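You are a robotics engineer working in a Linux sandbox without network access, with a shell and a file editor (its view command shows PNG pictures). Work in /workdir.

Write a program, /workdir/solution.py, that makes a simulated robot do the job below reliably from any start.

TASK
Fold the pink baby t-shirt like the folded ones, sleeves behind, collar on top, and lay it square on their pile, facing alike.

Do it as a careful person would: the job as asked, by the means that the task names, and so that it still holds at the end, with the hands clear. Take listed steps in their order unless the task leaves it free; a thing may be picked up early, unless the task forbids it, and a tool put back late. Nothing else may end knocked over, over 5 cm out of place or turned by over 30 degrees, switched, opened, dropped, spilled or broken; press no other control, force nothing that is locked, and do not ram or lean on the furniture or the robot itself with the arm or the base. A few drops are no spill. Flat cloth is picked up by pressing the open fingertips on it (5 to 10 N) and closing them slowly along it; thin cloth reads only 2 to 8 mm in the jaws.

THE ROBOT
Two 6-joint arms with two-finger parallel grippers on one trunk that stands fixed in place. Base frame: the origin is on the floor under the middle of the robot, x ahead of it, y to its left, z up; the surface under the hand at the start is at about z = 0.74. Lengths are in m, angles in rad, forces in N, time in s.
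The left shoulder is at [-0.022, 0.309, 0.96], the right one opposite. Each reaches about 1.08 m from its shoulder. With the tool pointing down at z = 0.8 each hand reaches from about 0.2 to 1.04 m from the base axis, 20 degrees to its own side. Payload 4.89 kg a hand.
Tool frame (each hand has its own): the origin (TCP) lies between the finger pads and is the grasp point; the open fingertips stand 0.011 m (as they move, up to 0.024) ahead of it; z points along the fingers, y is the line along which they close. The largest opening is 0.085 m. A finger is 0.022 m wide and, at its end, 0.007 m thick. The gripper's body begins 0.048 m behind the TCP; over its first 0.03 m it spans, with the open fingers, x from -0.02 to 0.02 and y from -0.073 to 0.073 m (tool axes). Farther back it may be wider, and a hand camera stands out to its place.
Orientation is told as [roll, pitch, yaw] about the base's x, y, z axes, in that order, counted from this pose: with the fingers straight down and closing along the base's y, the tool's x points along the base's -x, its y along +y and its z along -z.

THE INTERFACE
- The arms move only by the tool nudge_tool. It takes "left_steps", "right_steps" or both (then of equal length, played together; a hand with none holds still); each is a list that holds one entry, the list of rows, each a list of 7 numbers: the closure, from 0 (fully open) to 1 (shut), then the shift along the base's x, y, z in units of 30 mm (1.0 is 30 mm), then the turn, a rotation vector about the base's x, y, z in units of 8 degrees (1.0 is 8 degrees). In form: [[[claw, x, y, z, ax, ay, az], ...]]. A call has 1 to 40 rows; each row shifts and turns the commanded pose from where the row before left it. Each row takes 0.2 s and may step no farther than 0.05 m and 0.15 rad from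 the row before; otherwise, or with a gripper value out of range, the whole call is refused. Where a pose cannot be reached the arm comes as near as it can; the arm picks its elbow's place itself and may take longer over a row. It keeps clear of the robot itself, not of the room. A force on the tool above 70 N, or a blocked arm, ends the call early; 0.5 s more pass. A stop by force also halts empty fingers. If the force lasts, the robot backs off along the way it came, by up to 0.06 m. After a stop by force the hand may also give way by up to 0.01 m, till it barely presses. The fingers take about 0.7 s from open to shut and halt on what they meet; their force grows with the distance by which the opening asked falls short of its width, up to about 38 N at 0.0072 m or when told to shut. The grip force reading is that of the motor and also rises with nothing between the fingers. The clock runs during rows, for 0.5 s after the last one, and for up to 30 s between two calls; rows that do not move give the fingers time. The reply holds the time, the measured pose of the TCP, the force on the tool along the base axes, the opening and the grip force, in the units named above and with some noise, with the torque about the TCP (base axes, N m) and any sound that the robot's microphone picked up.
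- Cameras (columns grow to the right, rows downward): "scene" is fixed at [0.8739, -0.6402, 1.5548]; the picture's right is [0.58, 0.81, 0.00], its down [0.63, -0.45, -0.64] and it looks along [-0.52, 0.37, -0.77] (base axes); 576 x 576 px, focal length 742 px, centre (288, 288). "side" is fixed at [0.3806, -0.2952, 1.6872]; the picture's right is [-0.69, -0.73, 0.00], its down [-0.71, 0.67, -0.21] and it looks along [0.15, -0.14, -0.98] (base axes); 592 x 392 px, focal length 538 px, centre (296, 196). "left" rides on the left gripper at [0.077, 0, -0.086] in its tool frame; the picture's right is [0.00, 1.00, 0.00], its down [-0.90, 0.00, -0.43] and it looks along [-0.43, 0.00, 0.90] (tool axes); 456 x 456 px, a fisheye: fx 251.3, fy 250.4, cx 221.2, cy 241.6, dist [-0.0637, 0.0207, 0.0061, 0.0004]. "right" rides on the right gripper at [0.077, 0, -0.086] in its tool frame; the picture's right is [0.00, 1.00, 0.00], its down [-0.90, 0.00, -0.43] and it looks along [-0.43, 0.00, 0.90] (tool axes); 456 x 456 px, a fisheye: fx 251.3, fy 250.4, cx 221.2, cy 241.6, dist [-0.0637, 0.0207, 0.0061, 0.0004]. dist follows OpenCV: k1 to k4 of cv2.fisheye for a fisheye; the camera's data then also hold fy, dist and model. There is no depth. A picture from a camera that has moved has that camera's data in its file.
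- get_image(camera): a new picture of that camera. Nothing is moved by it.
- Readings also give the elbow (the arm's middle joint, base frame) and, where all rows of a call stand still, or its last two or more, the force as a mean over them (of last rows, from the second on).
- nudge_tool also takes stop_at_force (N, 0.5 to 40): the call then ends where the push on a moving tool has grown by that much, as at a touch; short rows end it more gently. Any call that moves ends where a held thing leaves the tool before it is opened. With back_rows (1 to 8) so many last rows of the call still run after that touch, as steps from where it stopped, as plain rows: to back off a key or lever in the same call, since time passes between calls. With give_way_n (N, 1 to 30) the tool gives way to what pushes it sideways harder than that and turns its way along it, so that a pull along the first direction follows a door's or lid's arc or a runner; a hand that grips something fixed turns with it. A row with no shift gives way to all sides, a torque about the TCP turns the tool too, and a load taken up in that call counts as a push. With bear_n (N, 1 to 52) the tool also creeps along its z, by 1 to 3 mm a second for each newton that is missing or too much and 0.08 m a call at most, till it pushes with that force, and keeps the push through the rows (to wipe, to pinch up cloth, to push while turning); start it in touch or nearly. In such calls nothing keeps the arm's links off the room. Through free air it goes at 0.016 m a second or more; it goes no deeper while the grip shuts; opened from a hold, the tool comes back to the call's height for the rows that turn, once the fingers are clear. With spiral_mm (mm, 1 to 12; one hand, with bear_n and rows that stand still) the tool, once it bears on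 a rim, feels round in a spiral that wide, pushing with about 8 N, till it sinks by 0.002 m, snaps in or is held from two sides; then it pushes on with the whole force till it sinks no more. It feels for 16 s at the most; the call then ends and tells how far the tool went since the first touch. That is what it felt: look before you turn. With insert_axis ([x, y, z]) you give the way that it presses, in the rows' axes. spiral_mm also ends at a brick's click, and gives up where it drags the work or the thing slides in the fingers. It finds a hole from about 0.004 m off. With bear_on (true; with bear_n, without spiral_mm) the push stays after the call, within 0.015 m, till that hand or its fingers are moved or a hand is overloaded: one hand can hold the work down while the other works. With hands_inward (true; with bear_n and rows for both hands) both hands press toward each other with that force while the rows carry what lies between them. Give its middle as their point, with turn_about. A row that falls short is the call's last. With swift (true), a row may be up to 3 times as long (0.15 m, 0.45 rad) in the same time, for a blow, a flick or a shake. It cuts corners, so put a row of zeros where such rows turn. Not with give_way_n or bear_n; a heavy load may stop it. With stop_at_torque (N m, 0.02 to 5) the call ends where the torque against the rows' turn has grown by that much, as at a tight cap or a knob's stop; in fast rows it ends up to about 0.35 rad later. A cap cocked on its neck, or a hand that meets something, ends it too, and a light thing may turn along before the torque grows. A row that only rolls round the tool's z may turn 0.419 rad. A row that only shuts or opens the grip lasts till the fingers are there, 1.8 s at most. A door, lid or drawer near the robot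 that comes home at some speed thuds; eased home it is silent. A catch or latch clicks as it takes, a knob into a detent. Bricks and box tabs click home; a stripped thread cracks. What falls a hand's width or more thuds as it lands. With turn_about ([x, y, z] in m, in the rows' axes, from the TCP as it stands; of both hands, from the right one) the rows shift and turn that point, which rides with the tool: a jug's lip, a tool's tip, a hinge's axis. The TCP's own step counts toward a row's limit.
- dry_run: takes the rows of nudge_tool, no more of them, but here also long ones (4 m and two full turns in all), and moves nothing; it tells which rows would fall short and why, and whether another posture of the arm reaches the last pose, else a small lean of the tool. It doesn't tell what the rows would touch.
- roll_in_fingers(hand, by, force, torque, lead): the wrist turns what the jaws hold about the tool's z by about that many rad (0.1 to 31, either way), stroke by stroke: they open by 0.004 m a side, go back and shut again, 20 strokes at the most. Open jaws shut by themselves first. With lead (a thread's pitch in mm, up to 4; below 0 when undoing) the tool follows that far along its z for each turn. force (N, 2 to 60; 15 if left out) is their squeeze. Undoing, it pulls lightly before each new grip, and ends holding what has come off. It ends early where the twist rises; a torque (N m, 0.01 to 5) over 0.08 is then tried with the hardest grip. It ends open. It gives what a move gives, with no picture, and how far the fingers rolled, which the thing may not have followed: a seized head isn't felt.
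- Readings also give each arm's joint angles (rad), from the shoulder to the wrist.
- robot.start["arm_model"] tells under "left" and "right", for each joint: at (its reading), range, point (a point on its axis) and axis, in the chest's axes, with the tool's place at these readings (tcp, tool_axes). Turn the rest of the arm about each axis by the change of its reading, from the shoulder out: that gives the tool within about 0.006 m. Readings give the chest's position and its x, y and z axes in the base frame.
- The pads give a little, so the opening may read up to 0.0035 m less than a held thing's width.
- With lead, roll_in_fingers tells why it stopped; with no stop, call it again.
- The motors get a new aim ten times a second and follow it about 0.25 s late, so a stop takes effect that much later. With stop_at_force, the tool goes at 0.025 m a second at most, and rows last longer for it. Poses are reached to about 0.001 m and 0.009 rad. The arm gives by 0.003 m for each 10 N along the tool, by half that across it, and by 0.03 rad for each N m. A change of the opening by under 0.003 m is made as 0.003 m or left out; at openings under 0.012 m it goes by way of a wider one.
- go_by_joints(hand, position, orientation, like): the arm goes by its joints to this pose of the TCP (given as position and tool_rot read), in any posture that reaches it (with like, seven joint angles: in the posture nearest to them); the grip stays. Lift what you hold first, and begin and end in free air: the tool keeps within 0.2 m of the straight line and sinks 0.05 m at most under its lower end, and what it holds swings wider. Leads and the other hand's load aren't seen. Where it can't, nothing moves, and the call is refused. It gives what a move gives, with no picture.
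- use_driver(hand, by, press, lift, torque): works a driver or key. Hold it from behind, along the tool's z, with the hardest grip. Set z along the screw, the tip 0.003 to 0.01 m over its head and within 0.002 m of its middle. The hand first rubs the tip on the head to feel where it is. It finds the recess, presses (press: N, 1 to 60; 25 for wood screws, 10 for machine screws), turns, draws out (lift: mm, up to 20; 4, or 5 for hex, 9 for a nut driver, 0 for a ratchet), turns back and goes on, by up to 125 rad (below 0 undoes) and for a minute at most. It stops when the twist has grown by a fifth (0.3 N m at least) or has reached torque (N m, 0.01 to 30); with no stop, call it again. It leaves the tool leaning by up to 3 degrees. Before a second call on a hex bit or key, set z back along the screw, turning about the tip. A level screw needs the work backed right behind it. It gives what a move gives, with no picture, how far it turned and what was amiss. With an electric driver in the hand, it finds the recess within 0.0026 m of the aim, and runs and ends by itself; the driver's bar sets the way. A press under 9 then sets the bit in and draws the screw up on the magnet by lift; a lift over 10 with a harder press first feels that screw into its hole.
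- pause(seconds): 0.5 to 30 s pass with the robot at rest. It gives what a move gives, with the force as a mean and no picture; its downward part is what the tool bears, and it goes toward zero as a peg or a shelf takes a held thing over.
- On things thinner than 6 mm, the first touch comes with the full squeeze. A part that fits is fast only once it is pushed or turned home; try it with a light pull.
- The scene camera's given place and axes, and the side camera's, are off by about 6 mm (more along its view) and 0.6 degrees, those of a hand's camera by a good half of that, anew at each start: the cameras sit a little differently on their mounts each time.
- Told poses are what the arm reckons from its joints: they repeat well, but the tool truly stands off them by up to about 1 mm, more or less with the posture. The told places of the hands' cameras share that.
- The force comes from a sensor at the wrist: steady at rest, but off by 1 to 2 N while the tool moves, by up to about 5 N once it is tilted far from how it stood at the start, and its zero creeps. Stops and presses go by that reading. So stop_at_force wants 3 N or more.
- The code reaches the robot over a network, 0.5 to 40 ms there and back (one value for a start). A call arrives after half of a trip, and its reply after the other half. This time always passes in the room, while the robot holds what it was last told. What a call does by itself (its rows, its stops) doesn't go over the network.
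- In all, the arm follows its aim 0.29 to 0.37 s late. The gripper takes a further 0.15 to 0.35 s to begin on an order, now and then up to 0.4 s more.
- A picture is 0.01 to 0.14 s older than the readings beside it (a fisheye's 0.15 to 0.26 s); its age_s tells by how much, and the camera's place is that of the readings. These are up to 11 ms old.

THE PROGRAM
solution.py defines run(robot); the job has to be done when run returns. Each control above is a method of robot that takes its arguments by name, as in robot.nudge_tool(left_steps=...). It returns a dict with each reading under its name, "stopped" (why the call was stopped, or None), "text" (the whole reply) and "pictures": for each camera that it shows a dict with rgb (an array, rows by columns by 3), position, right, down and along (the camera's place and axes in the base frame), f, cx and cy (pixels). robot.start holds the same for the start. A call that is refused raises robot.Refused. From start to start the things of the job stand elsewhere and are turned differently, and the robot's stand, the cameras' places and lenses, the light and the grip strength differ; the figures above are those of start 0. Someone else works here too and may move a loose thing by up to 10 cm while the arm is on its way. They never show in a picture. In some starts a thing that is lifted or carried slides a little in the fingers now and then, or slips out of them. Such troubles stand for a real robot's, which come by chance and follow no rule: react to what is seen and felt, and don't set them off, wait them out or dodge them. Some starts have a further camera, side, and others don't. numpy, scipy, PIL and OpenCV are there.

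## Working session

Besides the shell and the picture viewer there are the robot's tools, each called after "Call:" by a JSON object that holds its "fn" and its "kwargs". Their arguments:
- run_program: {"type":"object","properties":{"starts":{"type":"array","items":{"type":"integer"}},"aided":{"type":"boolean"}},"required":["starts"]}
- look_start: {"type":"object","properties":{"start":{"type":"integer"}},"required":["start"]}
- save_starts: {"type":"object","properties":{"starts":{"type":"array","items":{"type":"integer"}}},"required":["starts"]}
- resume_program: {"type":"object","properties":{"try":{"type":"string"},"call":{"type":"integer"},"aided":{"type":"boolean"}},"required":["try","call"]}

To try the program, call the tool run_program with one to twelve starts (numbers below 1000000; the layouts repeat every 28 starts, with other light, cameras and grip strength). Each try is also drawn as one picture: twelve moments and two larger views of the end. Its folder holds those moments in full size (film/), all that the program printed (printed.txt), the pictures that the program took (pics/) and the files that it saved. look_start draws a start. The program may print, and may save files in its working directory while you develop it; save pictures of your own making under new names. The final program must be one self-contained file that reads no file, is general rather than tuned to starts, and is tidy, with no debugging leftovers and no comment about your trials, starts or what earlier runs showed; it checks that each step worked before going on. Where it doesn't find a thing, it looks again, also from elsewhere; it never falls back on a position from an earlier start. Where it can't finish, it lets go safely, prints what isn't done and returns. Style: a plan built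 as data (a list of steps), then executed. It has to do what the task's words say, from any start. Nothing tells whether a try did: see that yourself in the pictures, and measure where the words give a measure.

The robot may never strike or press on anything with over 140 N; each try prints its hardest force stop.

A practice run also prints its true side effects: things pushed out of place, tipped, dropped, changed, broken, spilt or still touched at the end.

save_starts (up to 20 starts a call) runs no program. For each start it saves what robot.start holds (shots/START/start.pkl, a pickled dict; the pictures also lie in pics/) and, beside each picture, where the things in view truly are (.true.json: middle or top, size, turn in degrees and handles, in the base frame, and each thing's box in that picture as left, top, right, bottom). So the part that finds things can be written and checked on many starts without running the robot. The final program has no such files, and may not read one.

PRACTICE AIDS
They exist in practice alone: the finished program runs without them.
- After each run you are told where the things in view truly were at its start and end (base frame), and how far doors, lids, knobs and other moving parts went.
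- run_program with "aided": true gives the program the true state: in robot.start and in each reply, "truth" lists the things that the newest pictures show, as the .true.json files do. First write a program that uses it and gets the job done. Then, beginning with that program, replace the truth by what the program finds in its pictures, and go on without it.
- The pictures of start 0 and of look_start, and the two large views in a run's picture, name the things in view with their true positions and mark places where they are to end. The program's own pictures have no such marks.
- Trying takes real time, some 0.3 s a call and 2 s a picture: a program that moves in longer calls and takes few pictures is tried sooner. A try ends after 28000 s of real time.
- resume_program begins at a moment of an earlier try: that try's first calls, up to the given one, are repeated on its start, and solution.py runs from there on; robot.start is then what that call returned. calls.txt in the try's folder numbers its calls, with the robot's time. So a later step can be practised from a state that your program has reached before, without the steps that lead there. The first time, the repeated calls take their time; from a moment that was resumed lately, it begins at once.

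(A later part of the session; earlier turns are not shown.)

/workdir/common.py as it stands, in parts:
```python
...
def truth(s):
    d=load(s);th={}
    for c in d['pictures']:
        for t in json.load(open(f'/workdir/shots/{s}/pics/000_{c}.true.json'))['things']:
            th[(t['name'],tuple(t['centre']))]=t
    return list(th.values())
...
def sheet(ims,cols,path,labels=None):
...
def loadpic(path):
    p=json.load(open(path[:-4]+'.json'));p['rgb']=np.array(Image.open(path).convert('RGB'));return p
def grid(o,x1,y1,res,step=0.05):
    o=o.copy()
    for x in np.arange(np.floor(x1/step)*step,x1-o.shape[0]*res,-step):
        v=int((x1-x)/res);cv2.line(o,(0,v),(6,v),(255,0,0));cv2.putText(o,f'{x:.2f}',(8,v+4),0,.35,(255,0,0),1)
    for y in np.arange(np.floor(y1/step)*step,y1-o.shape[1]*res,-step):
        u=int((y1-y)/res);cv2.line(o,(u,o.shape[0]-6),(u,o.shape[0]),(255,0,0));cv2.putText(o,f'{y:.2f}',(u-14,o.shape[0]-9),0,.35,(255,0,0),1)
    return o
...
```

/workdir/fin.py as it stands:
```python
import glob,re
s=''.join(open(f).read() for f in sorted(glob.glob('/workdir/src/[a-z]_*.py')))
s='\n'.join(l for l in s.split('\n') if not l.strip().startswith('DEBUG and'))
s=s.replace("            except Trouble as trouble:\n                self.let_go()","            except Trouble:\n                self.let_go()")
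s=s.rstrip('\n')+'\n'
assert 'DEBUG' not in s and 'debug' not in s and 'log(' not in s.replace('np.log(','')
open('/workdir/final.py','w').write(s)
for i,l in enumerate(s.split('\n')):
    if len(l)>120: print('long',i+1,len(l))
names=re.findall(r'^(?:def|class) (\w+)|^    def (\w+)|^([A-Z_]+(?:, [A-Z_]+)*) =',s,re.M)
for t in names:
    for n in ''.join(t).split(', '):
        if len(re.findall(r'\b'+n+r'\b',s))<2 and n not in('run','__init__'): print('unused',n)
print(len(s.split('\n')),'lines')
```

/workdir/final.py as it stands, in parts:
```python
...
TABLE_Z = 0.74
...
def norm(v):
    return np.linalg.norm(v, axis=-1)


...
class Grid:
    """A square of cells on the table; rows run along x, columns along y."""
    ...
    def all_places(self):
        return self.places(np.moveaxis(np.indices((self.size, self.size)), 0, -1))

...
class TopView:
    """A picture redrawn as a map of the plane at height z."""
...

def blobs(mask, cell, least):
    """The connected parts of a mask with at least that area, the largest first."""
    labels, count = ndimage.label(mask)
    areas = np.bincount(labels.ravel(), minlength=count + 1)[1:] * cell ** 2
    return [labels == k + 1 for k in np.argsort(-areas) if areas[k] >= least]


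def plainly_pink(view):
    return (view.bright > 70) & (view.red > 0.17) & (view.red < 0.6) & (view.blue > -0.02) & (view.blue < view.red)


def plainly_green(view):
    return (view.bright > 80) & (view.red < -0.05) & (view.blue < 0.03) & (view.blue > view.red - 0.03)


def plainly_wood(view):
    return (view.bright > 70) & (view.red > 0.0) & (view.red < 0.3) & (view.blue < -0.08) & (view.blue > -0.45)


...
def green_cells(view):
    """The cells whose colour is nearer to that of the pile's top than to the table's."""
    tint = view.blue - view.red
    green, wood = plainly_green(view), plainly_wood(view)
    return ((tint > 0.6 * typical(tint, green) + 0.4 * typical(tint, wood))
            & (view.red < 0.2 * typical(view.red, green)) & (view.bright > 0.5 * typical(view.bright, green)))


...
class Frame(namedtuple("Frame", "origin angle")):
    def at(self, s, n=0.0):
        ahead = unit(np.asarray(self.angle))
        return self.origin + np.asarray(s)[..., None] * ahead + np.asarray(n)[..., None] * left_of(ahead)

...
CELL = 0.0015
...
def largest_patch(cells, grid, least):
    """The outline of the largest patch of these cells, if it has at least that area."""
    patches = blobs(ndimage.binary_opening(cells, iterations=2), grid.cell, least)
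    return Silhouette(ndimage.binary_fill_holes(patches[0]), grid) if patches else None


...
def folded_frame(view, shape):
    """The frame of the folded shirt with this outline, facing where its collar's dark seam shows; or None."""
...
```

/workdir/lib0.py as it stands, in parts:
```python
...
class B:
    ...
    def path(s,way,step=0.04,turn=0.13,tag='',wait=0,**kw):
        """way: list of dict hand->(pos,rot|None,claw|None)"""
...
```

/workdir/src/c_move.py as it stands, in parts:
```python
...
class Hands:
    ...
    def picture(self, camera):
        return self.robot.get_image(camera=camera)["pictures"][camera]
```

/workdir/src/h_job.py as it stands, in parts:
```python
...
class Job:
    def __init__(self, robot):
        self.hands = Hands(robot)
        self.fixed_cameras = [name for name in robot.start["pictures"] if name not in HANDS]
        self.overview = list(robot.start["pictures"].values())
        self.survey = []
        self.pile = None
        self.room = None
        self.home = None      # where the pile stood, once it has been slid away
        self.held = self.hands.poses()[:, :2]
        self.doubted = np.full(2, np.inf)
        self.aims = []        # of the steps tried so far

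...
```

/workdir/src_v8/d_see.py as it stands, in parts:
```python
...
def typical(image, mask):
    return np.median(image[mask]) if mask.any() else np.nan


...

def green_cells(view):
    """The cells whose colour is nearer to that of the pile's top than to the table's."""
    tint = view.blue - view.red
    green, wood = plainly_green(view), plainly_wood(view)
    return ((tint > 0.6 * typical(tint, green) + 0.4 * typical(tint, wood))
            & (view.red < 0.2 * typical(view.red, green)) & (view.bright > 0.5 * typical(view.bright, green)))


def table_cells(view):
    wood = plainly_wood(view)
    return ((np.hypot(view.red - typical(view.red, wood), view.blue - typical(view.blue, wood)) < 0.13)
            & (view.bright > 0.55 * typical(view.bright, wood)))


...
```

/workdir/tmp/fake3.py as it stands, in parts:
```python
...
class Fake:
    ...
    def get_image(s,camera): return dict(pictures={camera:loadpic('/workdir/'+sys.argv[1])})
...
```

View /workdir/tmp/ends47.png

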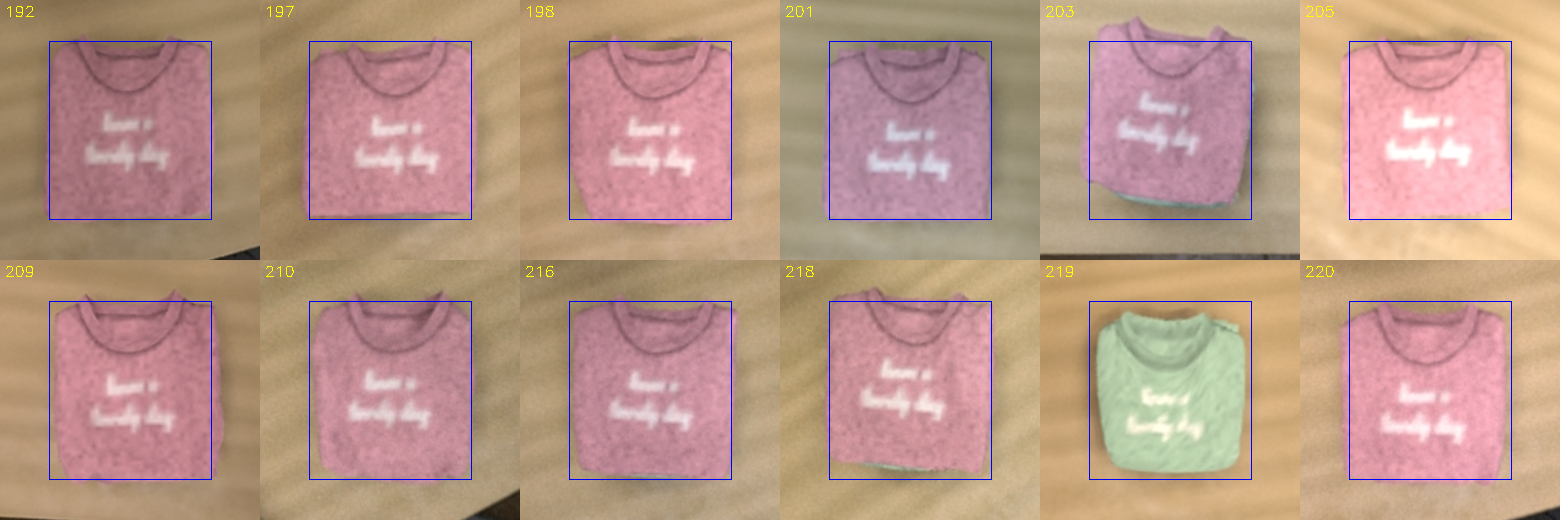

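View /workdir/runs/047_start219/film.png

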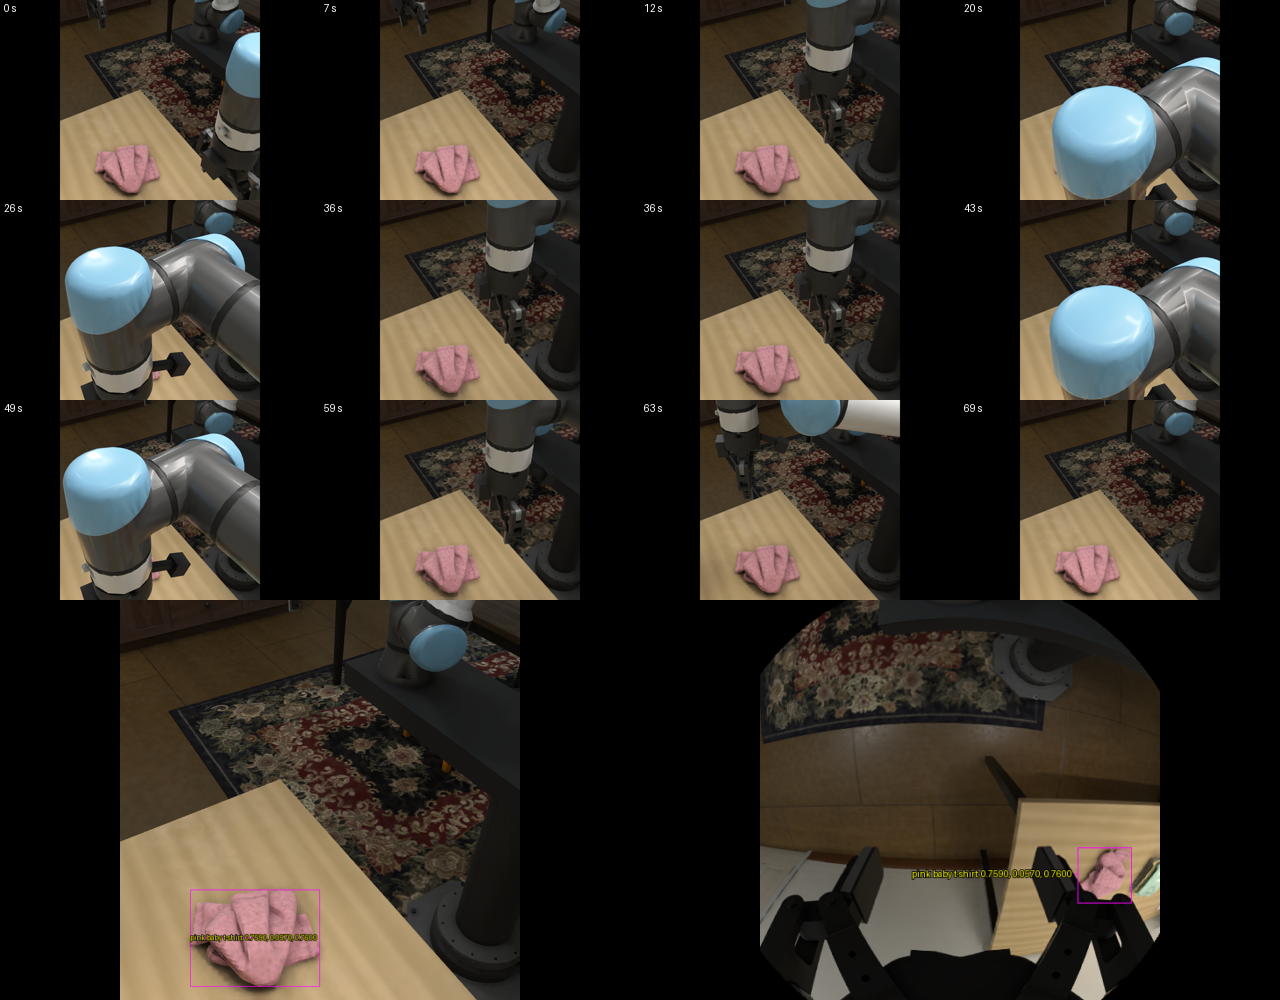

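```bash
cd /workdir; cat common.py | head -40; cat > tmp/p219.py <<'E'
import sys; sys.path.insert(0,'/workdir')
import json,numpy as np
from PIL import Image
from final import *
def load(f):
    d=json.load(open(f+'.json')); d['rgb']=np.array(Image.open(f+'.png').convert('RGB')); return d
p=load('/workdir/runs/047_start219/pics/002_left')
print({k:v for k,v in p.items() if k!='rgb'})
place=np.array([0.815,0.355])
v=TopView(p,Grid(place,0.25,CELL),0.792)
c=v.grid.size//2
print('green centre',np.median(v.red[c-30:c+30,c-30:c+30]),np.median(v.blue[c-30:c+30,c-30:c+30]),np.median(v.bright[c-30:c+30,c-30:c+30]))
print('wood',np.median(v.red[10:40,100:200]),np.median(v.blue[10:40,100:200]))
print(plainly_green(v).sum(), plainly_wood(v).sum(), green_cells(v).sum())
im=np.hstack([np.clip(v.rgb,0,255).astype('u1')]+[np.dstack([m*255]*3).astype('u1') for m in (plainly_green(v),plainly_wood(v),green_cells(v))])
Image.fromarray(im).save('/workdir/tmp/a.png')
E
python tmp/p219.py
```

```text
import pickle,json,numpy as np,cv2
from PIL import Image
def load(s): return pickle.load(open(f'/workdir/shots/{s}/start.pkl','rb'))
def truth(s):
    d=load(s);th={}
    for c in d['pictures']:
        for t in json.load(open(f'/workdir/shots/{s}/pics/000_{c}.true.json'))['things']:
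            th[(t['name'],tuple(t['centre']))]=t
    return list(th.values())
def proj(p,P):
    P=np.asarray(P,float)-np.array(p['position'])
    x=P@np.array(p['right']);y=P@np.array(p['down']);z=P@np.array(p['along'])
    if p.get('model')=='fisheye':
        r=np.hypot(x,y)+1e-12;th=np.arctan2(r,z);k=p['dist']
        td=th*(1+k[0]*th**2+k[1]*th**4+k[2]*th**6+k[3]*th**8)
        return np.stack([p['cx']+p['f']*td*x/r,p['cy']+p['fy']*td*y/r],-1),th<1.2
    return np.stack([p['cx']+p['f']*x/z,p['cy']+p.get('fy',p['f'])*y/z],-1),z>0
def ortho(p,x0,x1,y0,y1,z,res):
    xs=np.arange(x1,x0,-res);ys=np.arange(y1,y0,-res)
    X,Y=np.meshgrid(xs,ys,indexing='ij')
    uv,ok=proj(p,np.stack([X,Y,np.full_like(X,z)],-1))
    uv[~ok]=-10
    return cv2.remap(np.ascontiguousarray(p['rgb']),uv[...,0].astype('f4'),uv[...,1].astype('f4'),cv2.INTER_CUBIC)
def sheet(ims,cols,path,labels=None):
    h=max(i.shape[0] for i in ims);w=max(i.shape[1] for i in ims)
    rows=(len(ims)+cols-1)//cols
    S=np.zeros((rows*h,cols*w,3),'u1')
    for k,i in enumerate(ims):
        i=np.ascontiguousarray(i).copy()
        if i.ndim==2:i=np.dstack([i]*3)
        if labels: cv2.putText(i,str(labels[k]),(4,16),0,0.5,(255,255,0),1)
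        S[k//cols*h:k//cols*h+i.shape[0],k%cols*w:k%cols*w+i.shape[1]]=i
    Image.fromarray(S).save(path)
def loadpic(path):
    p=json.load(open(path[:-4]+'.json'));p['rgb']=np.array(Image.open(path).convert('RGB'));return p
def grid(o,x1,y1,res,step=0.05):
    o=o.copy()
    for x in np.arange(np.floor(x1/step)*step,x1-o.shape[0]*res,-step):
        v=int((x1-x)/res);cv2.line(o,(0,v),(6,v),(255,0,0));cv2.putText(o,f'{x:.2f}',(8,v+4),0,.35,(255,0,0),1)
    for y in np.arange(np.floor(y1/step)*step,y1-o.shape[1]*res,-step):
{'position': [0.7984, 0.3283, 1.1602], 'right': [0.1291, 0.9916, 0.0019], 'down': [0.8958, -0.1174, 0.4286], 'along': [0.4253, -0.0536, -0.9035], 'f': 251.3, 'cx': 221.2, 'cy': 241.6, 'fy': 250.4, 'dist': [-0.0637, 0.0207, 0.0061, 0.0004], 'model': 'fisheye', 'age_s': 0.206}
green centre -0.11013137 -0.19581947 173.90385
wood 0.19080211 -0.31316733
0 80932 0
```

View /workdir/tmp/a.png

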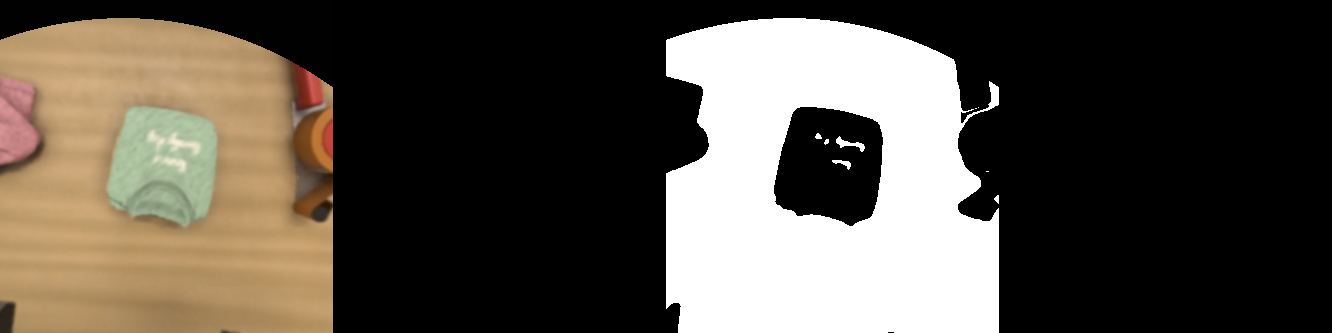

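```bash
cd /workdir; ls shots | wc -l; ls shots | sort -n | tr '\n' ' '; echo; ls runs | sed 's/.*start//' | sort -nu | tr '\n' ' '; echo; cat shots/1/pics/000_left.true.json | head -50; ls runs/047_start192; df -h /workdir | tail -1
```

```text
28
0 1 2 3 4 5 6 7 8 9 10 11 12 13 14 15 16 17 18 19 20 21 22 23 24 25 26 27 
0 1 2 4 6 7 9 10 11 12 14 18 20 21 22 23 25 26 29 31 33 35 36 37 41 48 49 50 51 52 57 59 61 64 65 69 76 77 78 79 80 97 112 114 116 123 126 127 128 129 130 131 137 138 140 143 147 148 153 160 161 162 163 164 165 167 168 171 175 176 181 182 183 186 187 189 192 193 197 198 201 203 205 209 210 216 218 219 220 
{"time_s": 0.0, "things": [{"name": "pink baby t-shirt", "centre": [0.79, -0.241, 0.76], "corners": [[0.687, -0.2, 0.744], [0.718, -0.319, 0.759], [0.882, -0.322, 0.749], [0.854, -0.204, 0.752]], "top_z": 0.798, "own_corners": [[0.745, -0.302, 0.741], [0.807, -0.317, 0.744], [0.871, -0.318, 0.741], [0.697, -0.194, 0.743]], "lies_open": 0.28, "neck": [0.822, -0.241, 0.741], "box": [74, 238, 149, 310]}, {"name": "folded baby t-shirt", "centre": [0.751, 0.026, 0.79], "size": [0.163, 0.178, 0.02], "yaw": -123.0, "tilt": 0, "foot_top_z": [0.78, 0.8], "box": [179, 230, 283, 316]}, {"name": "folded baby t-shirt", "centre": [0.747, 0.017, 0.77], "size": [0.163, 0.178, 0.02], "yaw": -122.0, "tilt": 0, "foot_top_z": [0.758, 0.782], "box": [179, 223, 278, 281]}, {"name": "folded baby t-shirt", "centre": [0.755, 0.021, 0.75], "size": [0.163, 0.178, 0.02], "yaw": -124.0, "tilt": 0, "foot_top_z": [0.738, 0.762]}]}calls.txt
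film
film.png
pics
printed.txt
solution.py
/dev/vda        252G  4.6G   77G   6% /
```

Call:
{"fn": "save_starts", "kwargs": {"starts": [1000,1001,1002,1003,1004,1005,1006,1007,1008,1009,1010,1011,1012,1013,1014,1015,1016,1017,1018,1019]}}

```text
shots/1000: start.pkl, pics/000_scene.true.json, pics/000_right.true.json, pics/000_left.true.json, pics/000_side.true.json
shots/1001: start.pkl, pics/000_scene.true.json, pics/000_right.true.json, pics/000_left.true.json, pics/000_side.true.json
shots/1002: start.pkl, pics/000_scene.true.json, pics/000_right.true.json, pics/000_left.true.json, pics/000_side.true.json
shots/1003: start.pkl, pics/000_scene.true.json, pics/000_right.true.json, pics/000_left.true.json, pics/000_side.true.json
shots/1004: start.pkl, pics/000_scene.true.json, pics/000_right.true.json, pics/000_left.true.json, pics/000_side.true.json
shots/1005: start.pkl, pics/000_scene.true.json, pics/000_right.true.json, pics/000_left.true.json, pics/000_side.true.json
shots/1006: start.pkl, pics/000_scene.true.json, pics/000_right.true.json, pics/000_left.true.json, pics/000_side.true.json
shots/1007: start.pkl, pics/000_scene.true.json, pics/000_right.true.json, pics/000_left.true.json, pics/000_side.true.json
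shots/1008: start.pkl, pics/000_scene.true.json, pics/000_right.true.json, pics/000_left.true.json, pics/000_side.true.json
shots/1009: start.pkl, pics/000_scene.true.json, pics/000_right.true.json, pics/000_left.true.json, pics/000_side.true.json
shots/1010: start.pkl, pics/000_scene.true.json, pics/000_right.true.json, pics/000_left.true.json, pics/000_side.true.json
shots/1011: start.pkl, pics/000_scene.true.json, pics/000_right.true.json, pics/000_left.true.json, pics/000_side.true.json
shots/1012: start.pkl, pics/000_scene.true.json, pics/000_right.true.json, pics/000_left.true.json, pics/000_side.true.json
shots/1013: start.pkl, pics/000_scene.true.json, pics/000_right.true.json, pics/000_left.true.json, pics/000_side.true.json
shots/1014: start.pkl, pics/000_scene.true.json, pics/000_right.true.json, pics/000_left.true.json, pics/000_side.true.json
shots/1015: start.pkl, pics/000_scene.true.json, pics/000_right.true.json, pics/000_left.true.json, pics/000_side.true.json
shots/1016: start.pkl, pics/000_scene.true.json, pics/000_right.true.json, pics/000_left.true.json, pics/000_side.true.json
shots/1017: start.pkl, pics/000_scene.true.json, pics/000_right.true.json, pics/000_left.true.json, pics/000_side.true.json
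shots/1018: start.pkl, pics/000_scene.true.json, pics/000_right.true.json, pics/000_left.true.json, pics/000_side.true.json
shots/1019: start.pkl, pics/000_scene.true.json, pics/000_right.true.json, pics/000_left.true.json, pics/000_side.true.json
```

```bash
cd /workdir; cat > tmp/col.py <<'E'
import sys,glob,os,re,pickle; sys.path.insert(0,'/workdir')
import numpy as np, common as C
from final import *
def places(layout):
    T=C.truth(layout)
    pink=[t for t in T if 'pink' in t['name']][0]['centre']
    pl=[t for t in T if 'folded' in t['name']]
    pile=max(pl,key=lambda t:t['centre'][2])['centre'] if pl else None
    return np.array(pink[:2]), None if pile is None else np.array(pile[:2])
P={l:places(l) for l in range(28)}
P[22]=(P[22][0],np.array([0.87,0.31])) if P[22][1] is None else P[22]
srcs={}
for d in sorted(glob.glob('/workdir/runs/*_start*')):
    s=int(d.split('start')[-1]); 
    if os.path.exists(d+'/pics/000_left.png') and open(d+'/calls.txt').read().startswith('1 '): srcs[s]=d
for d in glob.glob('/workdir/shots/*'):
    s=int(d.split('/')[-1]); srcs.setdefault(s,d)
rows=[]
def med(p,c,z,half):
    v=TopView(p,Grid(c,half,0.003),z)
    if (v.bright<3).mean()>0.1: return None
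    return np.array([np.median(v.red),np.median(v.blue),np.median(v.bright),np.std(v.red)])
for s,d in sorted(srcs.items()):
    pink,pile=P[s%28]
    if pile is None: continue
    files=sorted(glob.glob(d+'/pics/*.png'))
    seen=[f for f in files if '000_' in f]+[f for f in files if '000_' not in f and ('left' in f or 'right' in f)][:3]
    for f in seen:
        p=C.loadpic(f); cam=f.split('_')[-1][:-4]
        if 'position' not in p: continue
        a=med(p,pink,0.77,0.025); g=med(p,pile,0.8,0.04)
        v=TopView(p,Grid((pink+pile)/2,0.25,0.005),0.74); pl=v.grid.all_places()
        m=(norm(pl-pink)>0.15)&(norm(pl-pile)>0.17)&(v.bright>70)&(v.red-v.blue>0.12)&(pl[...,0]>0.5)
        w=np.array([np.median(v.red[m]),np.median(v.blue[m]),np.median(v.bright[m])]) if m.sum()>500 else None
        rows.append((s,cam,f,w,a,g))
pickle.dump(rows,open('/workdir/tmp/col.pkl','wb'))
print(len(rows),len(srcs))
E
python tmp/col.py; cat > tmp/col2.py <<'E'
import pickle,numpy as np
from PIL import Image,ImageDraw
rows=pickle.load(open('/workdir/tmp/col.pkl','rb'))
im=Image.new('RGB',(1400,700),'white');d=ImageDraw.Draw(im)
def xy(r,b,o): return o+ (r+0.45)*600, 700-(b+0.65)*600
for o in (0,700):
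  for t in np.arange(-0.6,0.7,0.1):
    d.line([xy(t,-0.65,o),xy(t,0.5,o)],fill=(220,220,220));d.line([xy(-0.45,t,o),xy(0.7,t,o)],fill=(220,220,220))
    d.text(xy(t,-0.62,o),'%.1f'%t,fill='black');d.text(xy(-0.44,t,o),'%.1f'%t,fill='black')
W=np.array([r[3] for r in rows if r[3] is not None]);print('wood',np.percentile(W,[0,1,5,50,95,99,100],axis=0).round(3))
w0=np.median(W,0)
A=[];G=[]
for s,cam,f,w,a,g in rows:
    if w is None: continue
    def dot(c,col,o):
        x,y=xy(c[0],c[1],o);d.ellipse([x-2,y-2,x+2,y+2],fill=col)
    dot(w,'brown',0)
    if a is not None and a[3]<0.05 and a[0]-w[0]>0.08: dot(a,'magenta',0);dot(a[:2]-w[:2]+w0[:2],'magenta',700);A.append([*(a[:2]-w[:2]),a[2]/w[2],*a[:3]])
    if g is not None and g[3]<0.06 and g[0]-w[0]<-0.18 and g[2]>0.7*w[2]: dot(g,'green',0);dot(g[:2]-w[:2]+w0[:2],'green',700);G.append([*(g[:2]-w[:2]),g[2]/w[2],*g[:3]])
np.set_printoptions(suppress=True)
print('pink',len(A));print(np.percentile(A,[0,1,5,50,95,99,100],axis=0).round(3));print('green',len(G));print(np.percentile(G,[0,1,5,50,95,99,100],axis=0).round(3))
im.save('/workdir/tmp/a.png')
E
python tmp/col2.py
```

```text
Traceback (most recent call last):
  File "/workdir/tmp/col.py", line 15, in <module>
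    if os.path.exists(d+'/pics/000_left.png') and open(d+'/calls.txt').read().startswith('1 '): srcs[s]=d
                                                  ~~~~^^^^^^^^^^^^^^^^
FileNotFoundError: [Errno 2] No such file or directory: '/workdir/runs/003_start7/calls.txt'
Traceback (most recent call last):
  File "/workdir/tmp/col2.py", line 3, in <module>
    rows=pickle.load(open('/workdir/tmp/col.pkl','rb'))
                     ~~~~^^^^^^^^^^^^^^^^^^^^^^^^^^^^^
FileNotFoundError: [Errno 2] No such file or directory: '/workdir/tmp/col.pkl'
```

View /workdir/tmp/a.png

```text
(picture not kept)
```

```bash
cd /workdir; sed -i "s|if os.path.exists(d+'/pics/000_left.png') and open|if os.path.exists(d+'/pics/000_left.png') and os.path.exists(d+'/calls.txt') and open|" tmp/col.py; python tmp/col.py && python tmp/col2.py
```

```text
671 119
wood [[-9.00000e-03 -3.54000e-01  1.00091e+02]
 [ 2.70000e-02 -3.33000e-01  1.12601e+02]
 [ 6.60000e-02 -3.15000e-01  1.24372e+02]
 [ 1.27000e-01 -2.44000e-01  1.54511e+02]
 [ 1.80000e-01 -1.73000e-01  1.92028e+02]
 [ 1.99000e-01 -1.54000e-01  2.10500e+02]
 [ 2.42000e-01 -1.28000e-01  2.26024e+02]]
pink 563
[[  0.139   0.279   0.908   0.208   0.004 118.882]
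 [  0.152   0.29    0.957   0.222   0.023 123.659]
 [  0.17    0.312   0.997   0.253   0.045 133.504]
 [  0.186   0.35    1.081   0.312   0.104 166.54 ]
 [  0.203   0.386   1.182   0.364   0.166 203.021]
 [  0.209   0.392   1.223   0.39    0.181 214.816]
 [  0.212   0.397   1.246   0.414   0.205 226.018]]
green 472
[[ -0.359   0.08    0.824  -0.305  -0.195 121.136]
 [ -0.349   0.097   0.917  -0.273  -0.177 127.853]
 [ -0.332   0.118   1.001  -0.244  -0.147 141.497]
 [ -0.309   0.16    1.194  -0.179  -0.088 181.901]
 [ -0.273   0.186   1.363  -0.117  -0.024 226.134]
 [ -0.233   0.2     1.41   -0.083  -0.007 241.897]
 [ -0.188   0.211   1.452  -0.05    0.001 244.892]]
```

View /workdir/tmp/a.png

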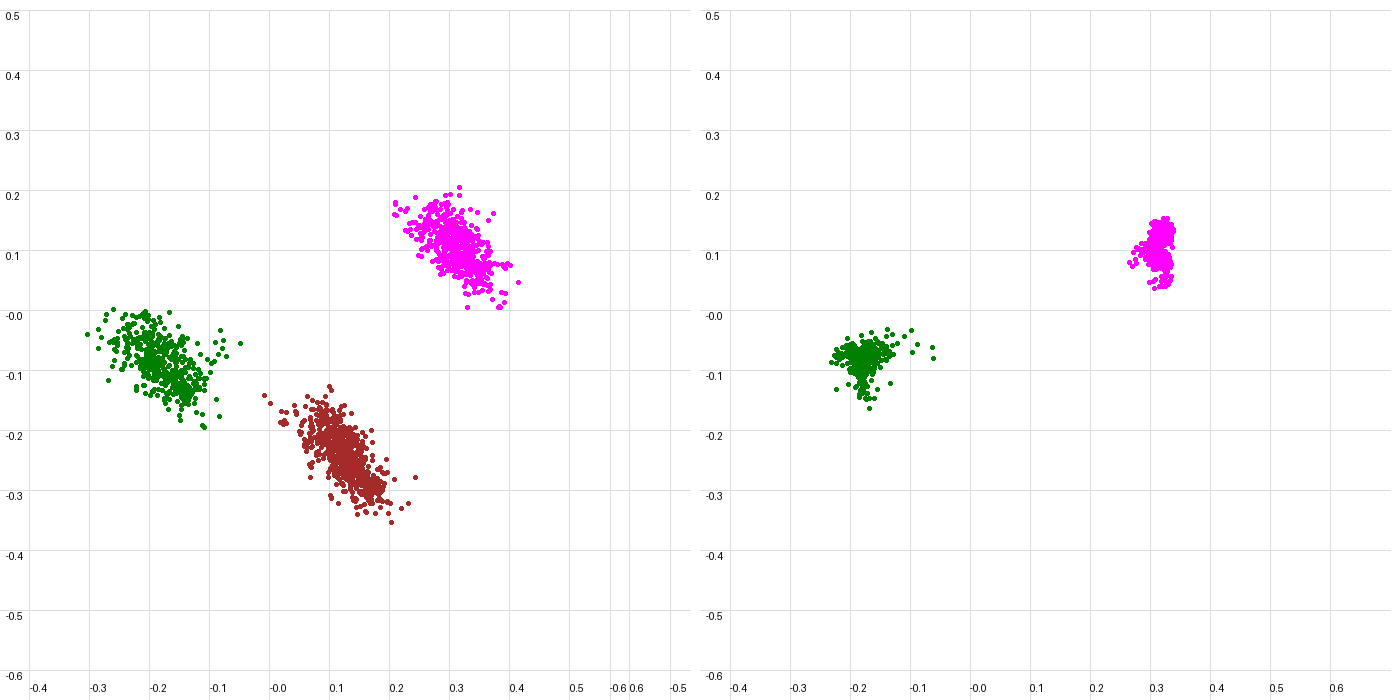

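```bash
cd /workdir; cat > tmp/col3.py <<'E'
import pickle,numpy as np,sys
sys.path.insert(0,'/workdir')
import common as C
rows=pickle.load(open('/workdir/tmp/col.pkl','rb'))
ims=[];L=[]
for s,cam,f,w,a,g in rows:
    if w is None: continue
    bad=False
    if g is not None and g[3]<0.06 and g[0]-w[0]<-0.12 and g[2]>0.7*w[2] and (g[0]-w[0]>-0.25): bad=True;print('g',f,(g-np.r_[w[:2],0,0]).round(2),w.round(2))
    if a is not None and a[3]<0.05 and 0.08<a[0]-w[0]<0.155: bad=True;print('p',f,(a-np.r_[w[:2],0,0]).round(2),w.round(2))
    if bad: 
        import cv2
        ims.append(cv2.resize(C.loadpic(f)['rgb'],(300,300)));L.append(f'{s} {f.split("/")[-1]}')
C.sheet(ims[:15],5,'/workdir/tmp/a.png',L)
E
python tmp/col3.py
```

```text
p /workdir/runs/012_start1/pics/002_left.png [1.5000e-01 3.2000e-01 1.9686e+02 2.0000e-02] [ 1.5000e-01 -2.4000e-01  1.7437e+02]
p /workdir/runs/012_start1/pics/004_left.png [1.5000e-01 3.3000e-01 2.1033e+02 1.0000e-02] [ 1.5000e-01 -2.5000e-01  1.8245e+02]
g /workdir/runs/013_start21/pics/000_left.png [-1.4000e-01  2.4000e-01  2.5492e+02  2.0000e-02] [ 1.4000e-01 -2.4000e-01  2.0501e+02]
g /workdir/runs/013_start21/pics/000_scene.png [-1.9000e-01  1.8000e-01  2.4298e+02  5.0000e-02] [ 1.1000e-01 -2.1000e-01  1.8538e+02]
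g /workdir/runs/013_start21/pics/000_side.png [-1.9000e-01  1.6000e-01  2.4489e+02  4.0000e-02] [ 1.4000e-01 -2.2000e-01  1.9473e+02]
g /workdir/runs/013_start21/pics/007_right.png [-1.8000e-01  1.9000e-01  2.3387e+02  4.0000e-02] [ 1.1000e-01 -2.4000e-01  1.9583e+02]
p /workdir/runs/036_start23/pics/000_scene.png [1.4000e-01 3.4000e-01 2.2406e+02 3.0000e-02] [ 1.1000e-01 -2.2000e-01  1.8806e+02]
g /workdir/runs/038_start29/pics/000_right.png [-1.7000e-01  2.3000e-01  2.5086e+02  4.0000e-02] [ 1.3000e-01 -2.4000e-01  2.0266e+02]
g /workdir/runs/038_start29/pics/013_right.png [-2.2000e-01  1.7000e-01  2.4228e+02  5.0000e-02] [ 1.3000e-01 -2.3000e-01  1.9809e+02]
g /workdir/runs/038_start36/pics/013_right.png [-2.4000e-01  2.0000e-01  2.4464e+02  5.0000e-02] [ 1.6000e-01 -2.5000e-01  1.9219e+02]
g /workdir/runs/044_start123/pics/000_left.png [-2.5000e-01  1.9000e-01  2.3051e+02  4.0000e-02] [ 1.3000e-01 -2.4000e-01  1.7557e+02]
p /workdir/runs/044_start123/pics/002_left.png [1.4000e-01 3.2000e-01 2.2233e+02 2.0000e-02] [ 1.2000e-01 -2.2000e-01  2.0695e+02]
g /workdir/runs/044_start123/pics/013_right.png [-1.5000e-01  2.3000e-01  2.5123e+02  5.0000e-02] [ 1.0000e-01 -2.3000e-01  2.1449e+02]
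g /workdir/runs/044_start130/pics/000_left.png [-1.3000e-01  2.2000e-01  2.4685e+02  2.0000e-02] [ 1.0000e-01 -2.4000e-01  2.0204e+02]
g /workdir/runs/044_start130/pics/000_side.png [-1.30e-01  1.70e-01  2.51e+02  4.00e-02] [ 1.1000e-01 -1.9000e-01  2.1678e+02]
p /workdir/runs/045_start167/pics/000_left.png [1.5000e-01 3.5000e-01 2.1311e+02 4.0000e-02] [ 1.600e-01 -2.800e-01  1.941e+02]
p /workdir/runs/046_start168/pics/000_left.png [1.5000e-01 3.4000e-01 2.0044e+02 5.0000e-02] [ 1.3000e-01 -2.9000e-01  1.7695e+02]
p /workdir/runs/046_start183/pics/000_scene.png [1.400e-01 3.200e-01 2.042e+02 5.000e-02] [ 1.3000e-01 -2.1000e-01  1.8107e+02]
g /workdir/runs/046_start187/pics/005_right.png [-2.2000e-01  2.1000e-01  2.4358e+02  5.0000e-02] [ 1.5000e-01 -2.7000e-01  1.9015e+02]
g /workdir/runs/046_start187/pics/013_right.png [-2.1000e-01  1.9000e-01  2.4174e+02  5.0000e-02] [ 1.3000e-01 -2.6000e-01  2.0525e+02]
g /workdir/shots/1011/pics/000_left.png [-1.800e-01  2.600e-01  2.531e+02  4.000e-02] [ 1.5000e-01 -2.7000e-01  1.9766e+02]
p /workdir/shots/1011/pics/000_left.png [1.5000e-01 3.5000e-01 2.1444e+02 3.0000e-02] [ 1.5000e-01 -2.7000e-01  1.9766e+02]
```

View /workdir/tmp/a.png

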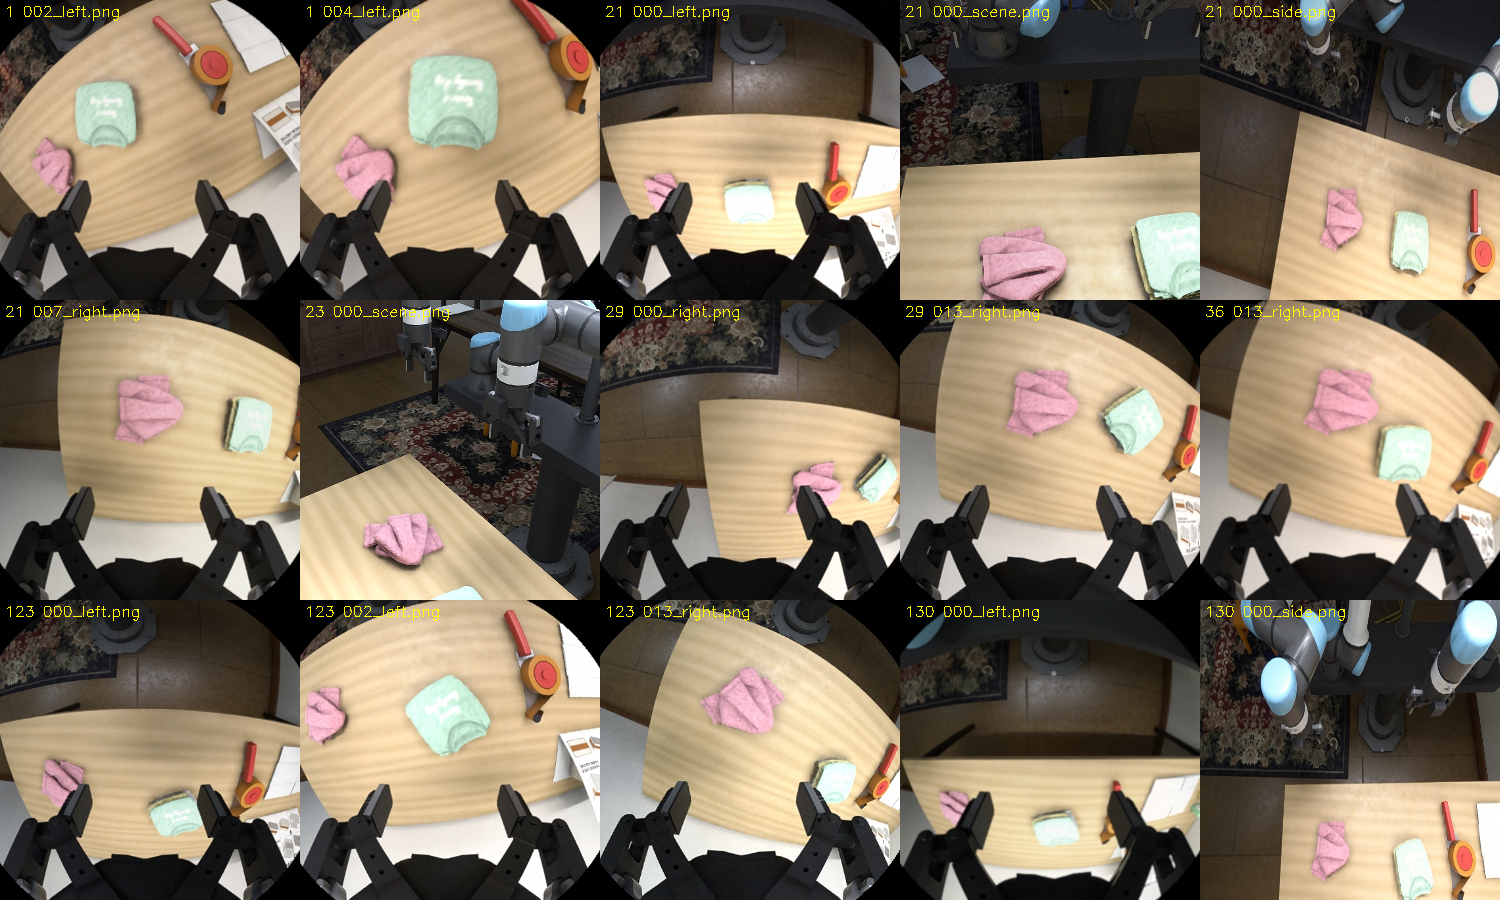

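```bash
cd /workdir; cp final.py tmp/final47.py; python - <<'E'
p='src/d_see.py'; s=open(p).read()
old=s[s.index("def blobs("):s.index("def plainly_pink")]
new='''WOOD_COLOUR = np.array([1.135, 1.0, 0.785])      # the table's red, green and blue in neutral light


def balanced(picture):
    """The picture without its colour cast, which is read off the table."""
    view = TopView(picture, Grid((0.75, 0.0), 0.5, 0.008), TABLE_Z)
    wood = (view.bright > 85) & (view.red > -0.1) & (view.red < 0.35) & (view.blue < np.minimum(view.red - 0.1, -0.05))
    if wood.sum() < 200:
        return picture
    colour = np.median(view.rgb[wood] / view.rgb[wood][:, 1:2], 0)
    return dict(picture, rgb=picture["rgb"] * WOOD_COLOUR / colour)


'''+old
s=s.replace(old,new)
s=s.replace("(view.red < -0.05) & (view.blue < 0.03) & (view.blue > view.red - 0.03)","(view.red < -0.05) & (view.blue < 0.03) & (view.blue > view.red - 0.06)")
open(p,'w').write(s)
p='src/c_move.py'; s=open(p).read()
s=s.replace('''        return self.robot.get_image(camera=camera)["pictures"][camera]''','''        return balanced(self.robot.get_image(camera=camera)["pictures"][camera])''')
open(p,'w').write(s)
p='src/h_job.py'; s=open(p).read()
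s=s.replace('''self.overview = list(robot.start["pictures"].values())''','''self.overview = [balanced(picture) for picture in robot.start["pictures"].values()]''')
open(p,'w').write(s)
E
./mk.sh; python fin.py
cat > tmp/reg1.py <<'E'
import sys,glob,os,pickle; sys.path.insert(0,'/workdir'); sys.path.insert(0,'/workdir/tmp')
import numpy as np, common as C
import final as N, final47 as O
from final import norm
from multiprocessing import Pool
def places(layout):
    T=C.truth(layout)
    pink=[t for t in T if 'pink' in t['name']][0]['centre']
    pl=[t for t in T if 'folded' in t['name']]
    pile=max(pl,key=lambda t:t['centre'][2]) if pl else None
    return np.array(pink[:2]), None if pile is None or pile['centre'][2]<0.785 else np.array(pile['centre'][:2]), pile and pile['yaw']
P={l:places(l) for l in range(28)}
srcs={}
for d in sorted(glob.glob('/workdir/runs/*_start*')):
    s=int(d.split('start')[-1])
    if int(d.split('/')[-1][:3])>=36 and os.path.exists(d+'/pics/000_left.png') and os.path.exists(d+'/calls.txt') and open(d+'/calls.txt').read().startswith('1 '): srcs[s]=d
def cast(p,r,b,e):
    return dict(p,rgb=np.clip(p['rgb']*e*np.exp([r,0,b]),0,255).astype('u1'))
def pileof(M,p,place):
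    if M is N: p=N.balanced(p)
    v=M.TopView(p,M.Grid(place,0.25,M.CELL),0.792)
    sh=M.largest_patch(M.green_cells(v),v.grid,0.012)
    return sh and M.folded_frame(v,sh)
VAR=[(0,0,1),(0.08,-0.1,1),(-0.08,0.1,1),(0.08,0.08,1),(-0.08,-0.08,1),(0,0,1.15),(0,0,0.75)]
def one(s):
    d=srcs[s]; pink,pile,yaw=P[s%28]
    if pile is None: return None
    f=[f for f in sorted(glob.glob(d+'/pics/*.png')) if '000_' not in f and ('left' in f or 'right' in f)][0]
    p=C.loadpic(f)
    if norm(np.array(p['position'][:2])-pile)>0.15: return None
    out=[]
    for M in (O,N):
        for var in VAR:
            F=pileof(M,cast(p,*var),pile)
            out.append([np.nan]*2 if F is None else [1000*norm(F.at(0.0875)-pile),(np.degrees(F.angle)-yaw-90+180)%360-180])
    v=N.TopView(p,N.Grid(pile,0.04,0.003),0.8)
    return s,np.array(out),np.median(v.rgb[...,1])
if __name__=='__main__':
    import warnings; warnings.simplefilter('ignore')
    R=[r for r in Pool(4).map(one,sorted(srcs)) if r]
    A=np.array([r[1] for r in R]); print(len(R)); np.set_printoptions(suppress=True,linewidth=150)
    print('green G',np.percentile([r[2] for r in R],[0,50,90,97,100]))
    for k in range(A.shape[1]):
        print('old' if k<len(VAR) else 'new',VAR[k%len(VAR)],'lost',np.isnan(A[:,k,0]).sum(),'err mm',np.nanpercentile(A[:,k,0],[50,95,100]).round(1),'deg',np.nanpercentile(A[:,k,1],[0,50,100]).round(1),[r[0] for r in R if np.isnan(r[1][k,0])][:8])
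E
nproc; time python -W ignore tmp/reg1.py
```

```text
1288 lines
2
72
green G [153.21713257 201.36264801 238.71121674 246.94181503 253.93757629]
old (0, 0, 1) lost 1 err mm [ 3.7  8.4 10.6] deg [-0.2  0.6  1.4] [219]
old (0.08, -0.1, 1) lost 48 err mm [ 4.1  9.  10.7] deg [-0.2  0.4  1.2] [2, 6, 10, 26, 29, 36, 37, 48]
old (-0.08, 0.1, 1) lost 3 err mm [3.7 7.5 9.6] deg [-1.1  0.5  1.4] [23, 33, 41]
old (0.08, 0.08, 1) lost 1 err mm [ 3.6  8.3 10.7] deg [-0.2  0.6  1.6] [219]
old (-0.08, -0.08, 1) lost 1 err mm [ 3.7  8.4 10.6] deg [-0.3  0.5  1.3] [219]
old (0, 0, 1.15) lost 2 err mm [ 3.6  8.5 10.6] deg [-0.3  0.6  1.4] [123, 219]
old (0, 0, 0.75) lost 1 err mm [ 3.6  8.4 10.6] deg [-0.2  0.5  1.5] [219]
new (0, 0, 1) lost 0 err mm [ 3.7  8.4 10.7] deg [-0.2  0.5  1.3] []
new (0.08, -0.1, 1) lost 0 err mm [ 3.8  8.4 10.6] deg [-0.2  0.5  1.3] []
new (-0.08, 0.1, 1) lost 1 err mm [ 3.8  8.4 10.6] deg [-0.2  0.6  1.3] [41]
new (0.08, 0.08, 1) lost 0 err mm [ 3.8  8.4 10.6] deg [-0.2  0.5  1.3] []
new (-0.08, -0.08, 1) lost 0 err mm [ 3.7  8.4 10.6] deg [-0.2  0.5  1.3] []
new (0, 0, 1.15) lost 2 err mm [ 3.8  8.5 10.7] deg [-0.2  0.5  1.3] [123, 168]
new (0, 0, 0.75) lost 0 err mm [ 3.7  8.4 10.7] deg [-0.2  0.5  1.3] []
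real	0m35.124s
user	1m1.362s
sys	0m6.257s
```

```bash
cd /workdir; python - <<'E'
p='src/d_see.py'; s=open(p).read()
old=s[s.index("def green_cells"):s.index("def table_cells")]
new='''def green_cells(view):
    """The cells whose colour is nearer to that of the pile's top than to the table's, with the glare on that top."""
    tint = view.blue - view.red
    green, wood = plainly_green(view), plainly_wood(view)
    cool = (tint > 0.6 * typical(tint, green) + 0.4 * typical(tint, wood)) & (view.bright > 0.5 * typical(view.bright, green))
    cells = cool & (view.red < 0.2 * typical(view.red, green))
    glare = (view.rgb[..., 1] > 250) & (view.blue > 0.6 * typical(view.blue, wood))
    return ndimage.binary_propagation(cells, mask=cells | glare)


'''
new=new.replace('''    cool = (tint > 0.6 * typical(tint, green) + 0.4 * typical(tint, wood)) & (view.bright > 0.5 * typical(view.bright, green))
    cells = cool & (view.red < 0.2 * typical(view.red, green))
''','''    cells = ((tint > 0.6 * typical(tint, green) + 0.4 * typical(tint, wood))
             & (view.red < 0.2 * typical(view.red, green)) & (view.bright > 0.5 * typical(view.bright, green)))
''')
open(p,'w').write(s.replace(old,new))
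E
./mk.sh; python fin.py; sed -i 's/^VAR=.*/VAR=[(0,0,1),(0.08,-0.1,1),(-0.08,0.1,1),(0,0,1.15),(0.06,-0.08,1.15),(-0.06,0.08,1.15),(0,0,1.3)]/' tmp/reg1.py; python -W ignore tmp/reg1.py
```

```text
1290 lines
72
green G [153.21713257 201.36264801 238.71121674 246.94181503 253.93757629]
old (0, 0, 1) lost 1 err mm [ 3.7  8.4 10.6] deg [-0.2  0.6  1.4] [219]
old (0.08, -0.1, 1) lost 48 err mm [ 4.1  9.  10.7] deg [-0.2  0.4  1.2] [2, 6, 10, 26, 29, 36, 37, 48]
old (-0.08, 0.1, 1) lost 3 err mm [3.7 7.5 9.6] deg [-1.1  0.5  1.4] [23, 33, 41]
old (0, 0, 1.15) lost 2 err mm [ 3.6  8.5 10.6] deg [-0.3  0.6  1.4] [123, 219]
old (0.06, -0.08, 1.15) lost 38 err mm [ 4.1  8.6 10.6] deg [-0.2  0.4  1.4] [2, 6, 10, 26, 36, 49, 50, 51]
old (-0.06, 0.08, 1.15) lost 0 err mm [ 3.8  8.4 10.6] deg [-0.9  0.5  1.3] []
old (0, 0, 1.3) lost 13 err mm [ 4.   8.8 10.6] deg [-1.7  0.4  1.5] [36, 65, 69, 77, 97, 114, 123, 167]
new (0, 0, 1) lost 0 err mm [ 3.7  8.4 10.7] deg [-0.2  0.5  1.3] []
new (0.08, -0.1, 1) lost 0 err mm [ 3.8  8.4 10.6] deg [-0.2  0.5  1.3] []
new (-0.08, 0.1, 1) lost 1 err mm [ 3.8  8.4 10.6] deg [-0.2  0.6  1.3] [41]
new (0, 0, 1.15) lost 0 err mm [ 3.8  8.4 10.7] deg [-0.2  0.6  1.6] []
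new (0.06, -0.08, 1.15) lost 0 err mm [ 3.9  8.4 10.6] deg [-0.1  0.5  1.7] []
new (-0.06, 0.08, 1.15) lost 0 err mm [ 3.6  8.4 10.7] deg [-0.2  0.5  1.7] []
new (0, 0, 1.3) lost 0 err mm [ 3.9  8.4 10.6] deg [-0.2  0.5  1.7] []
```

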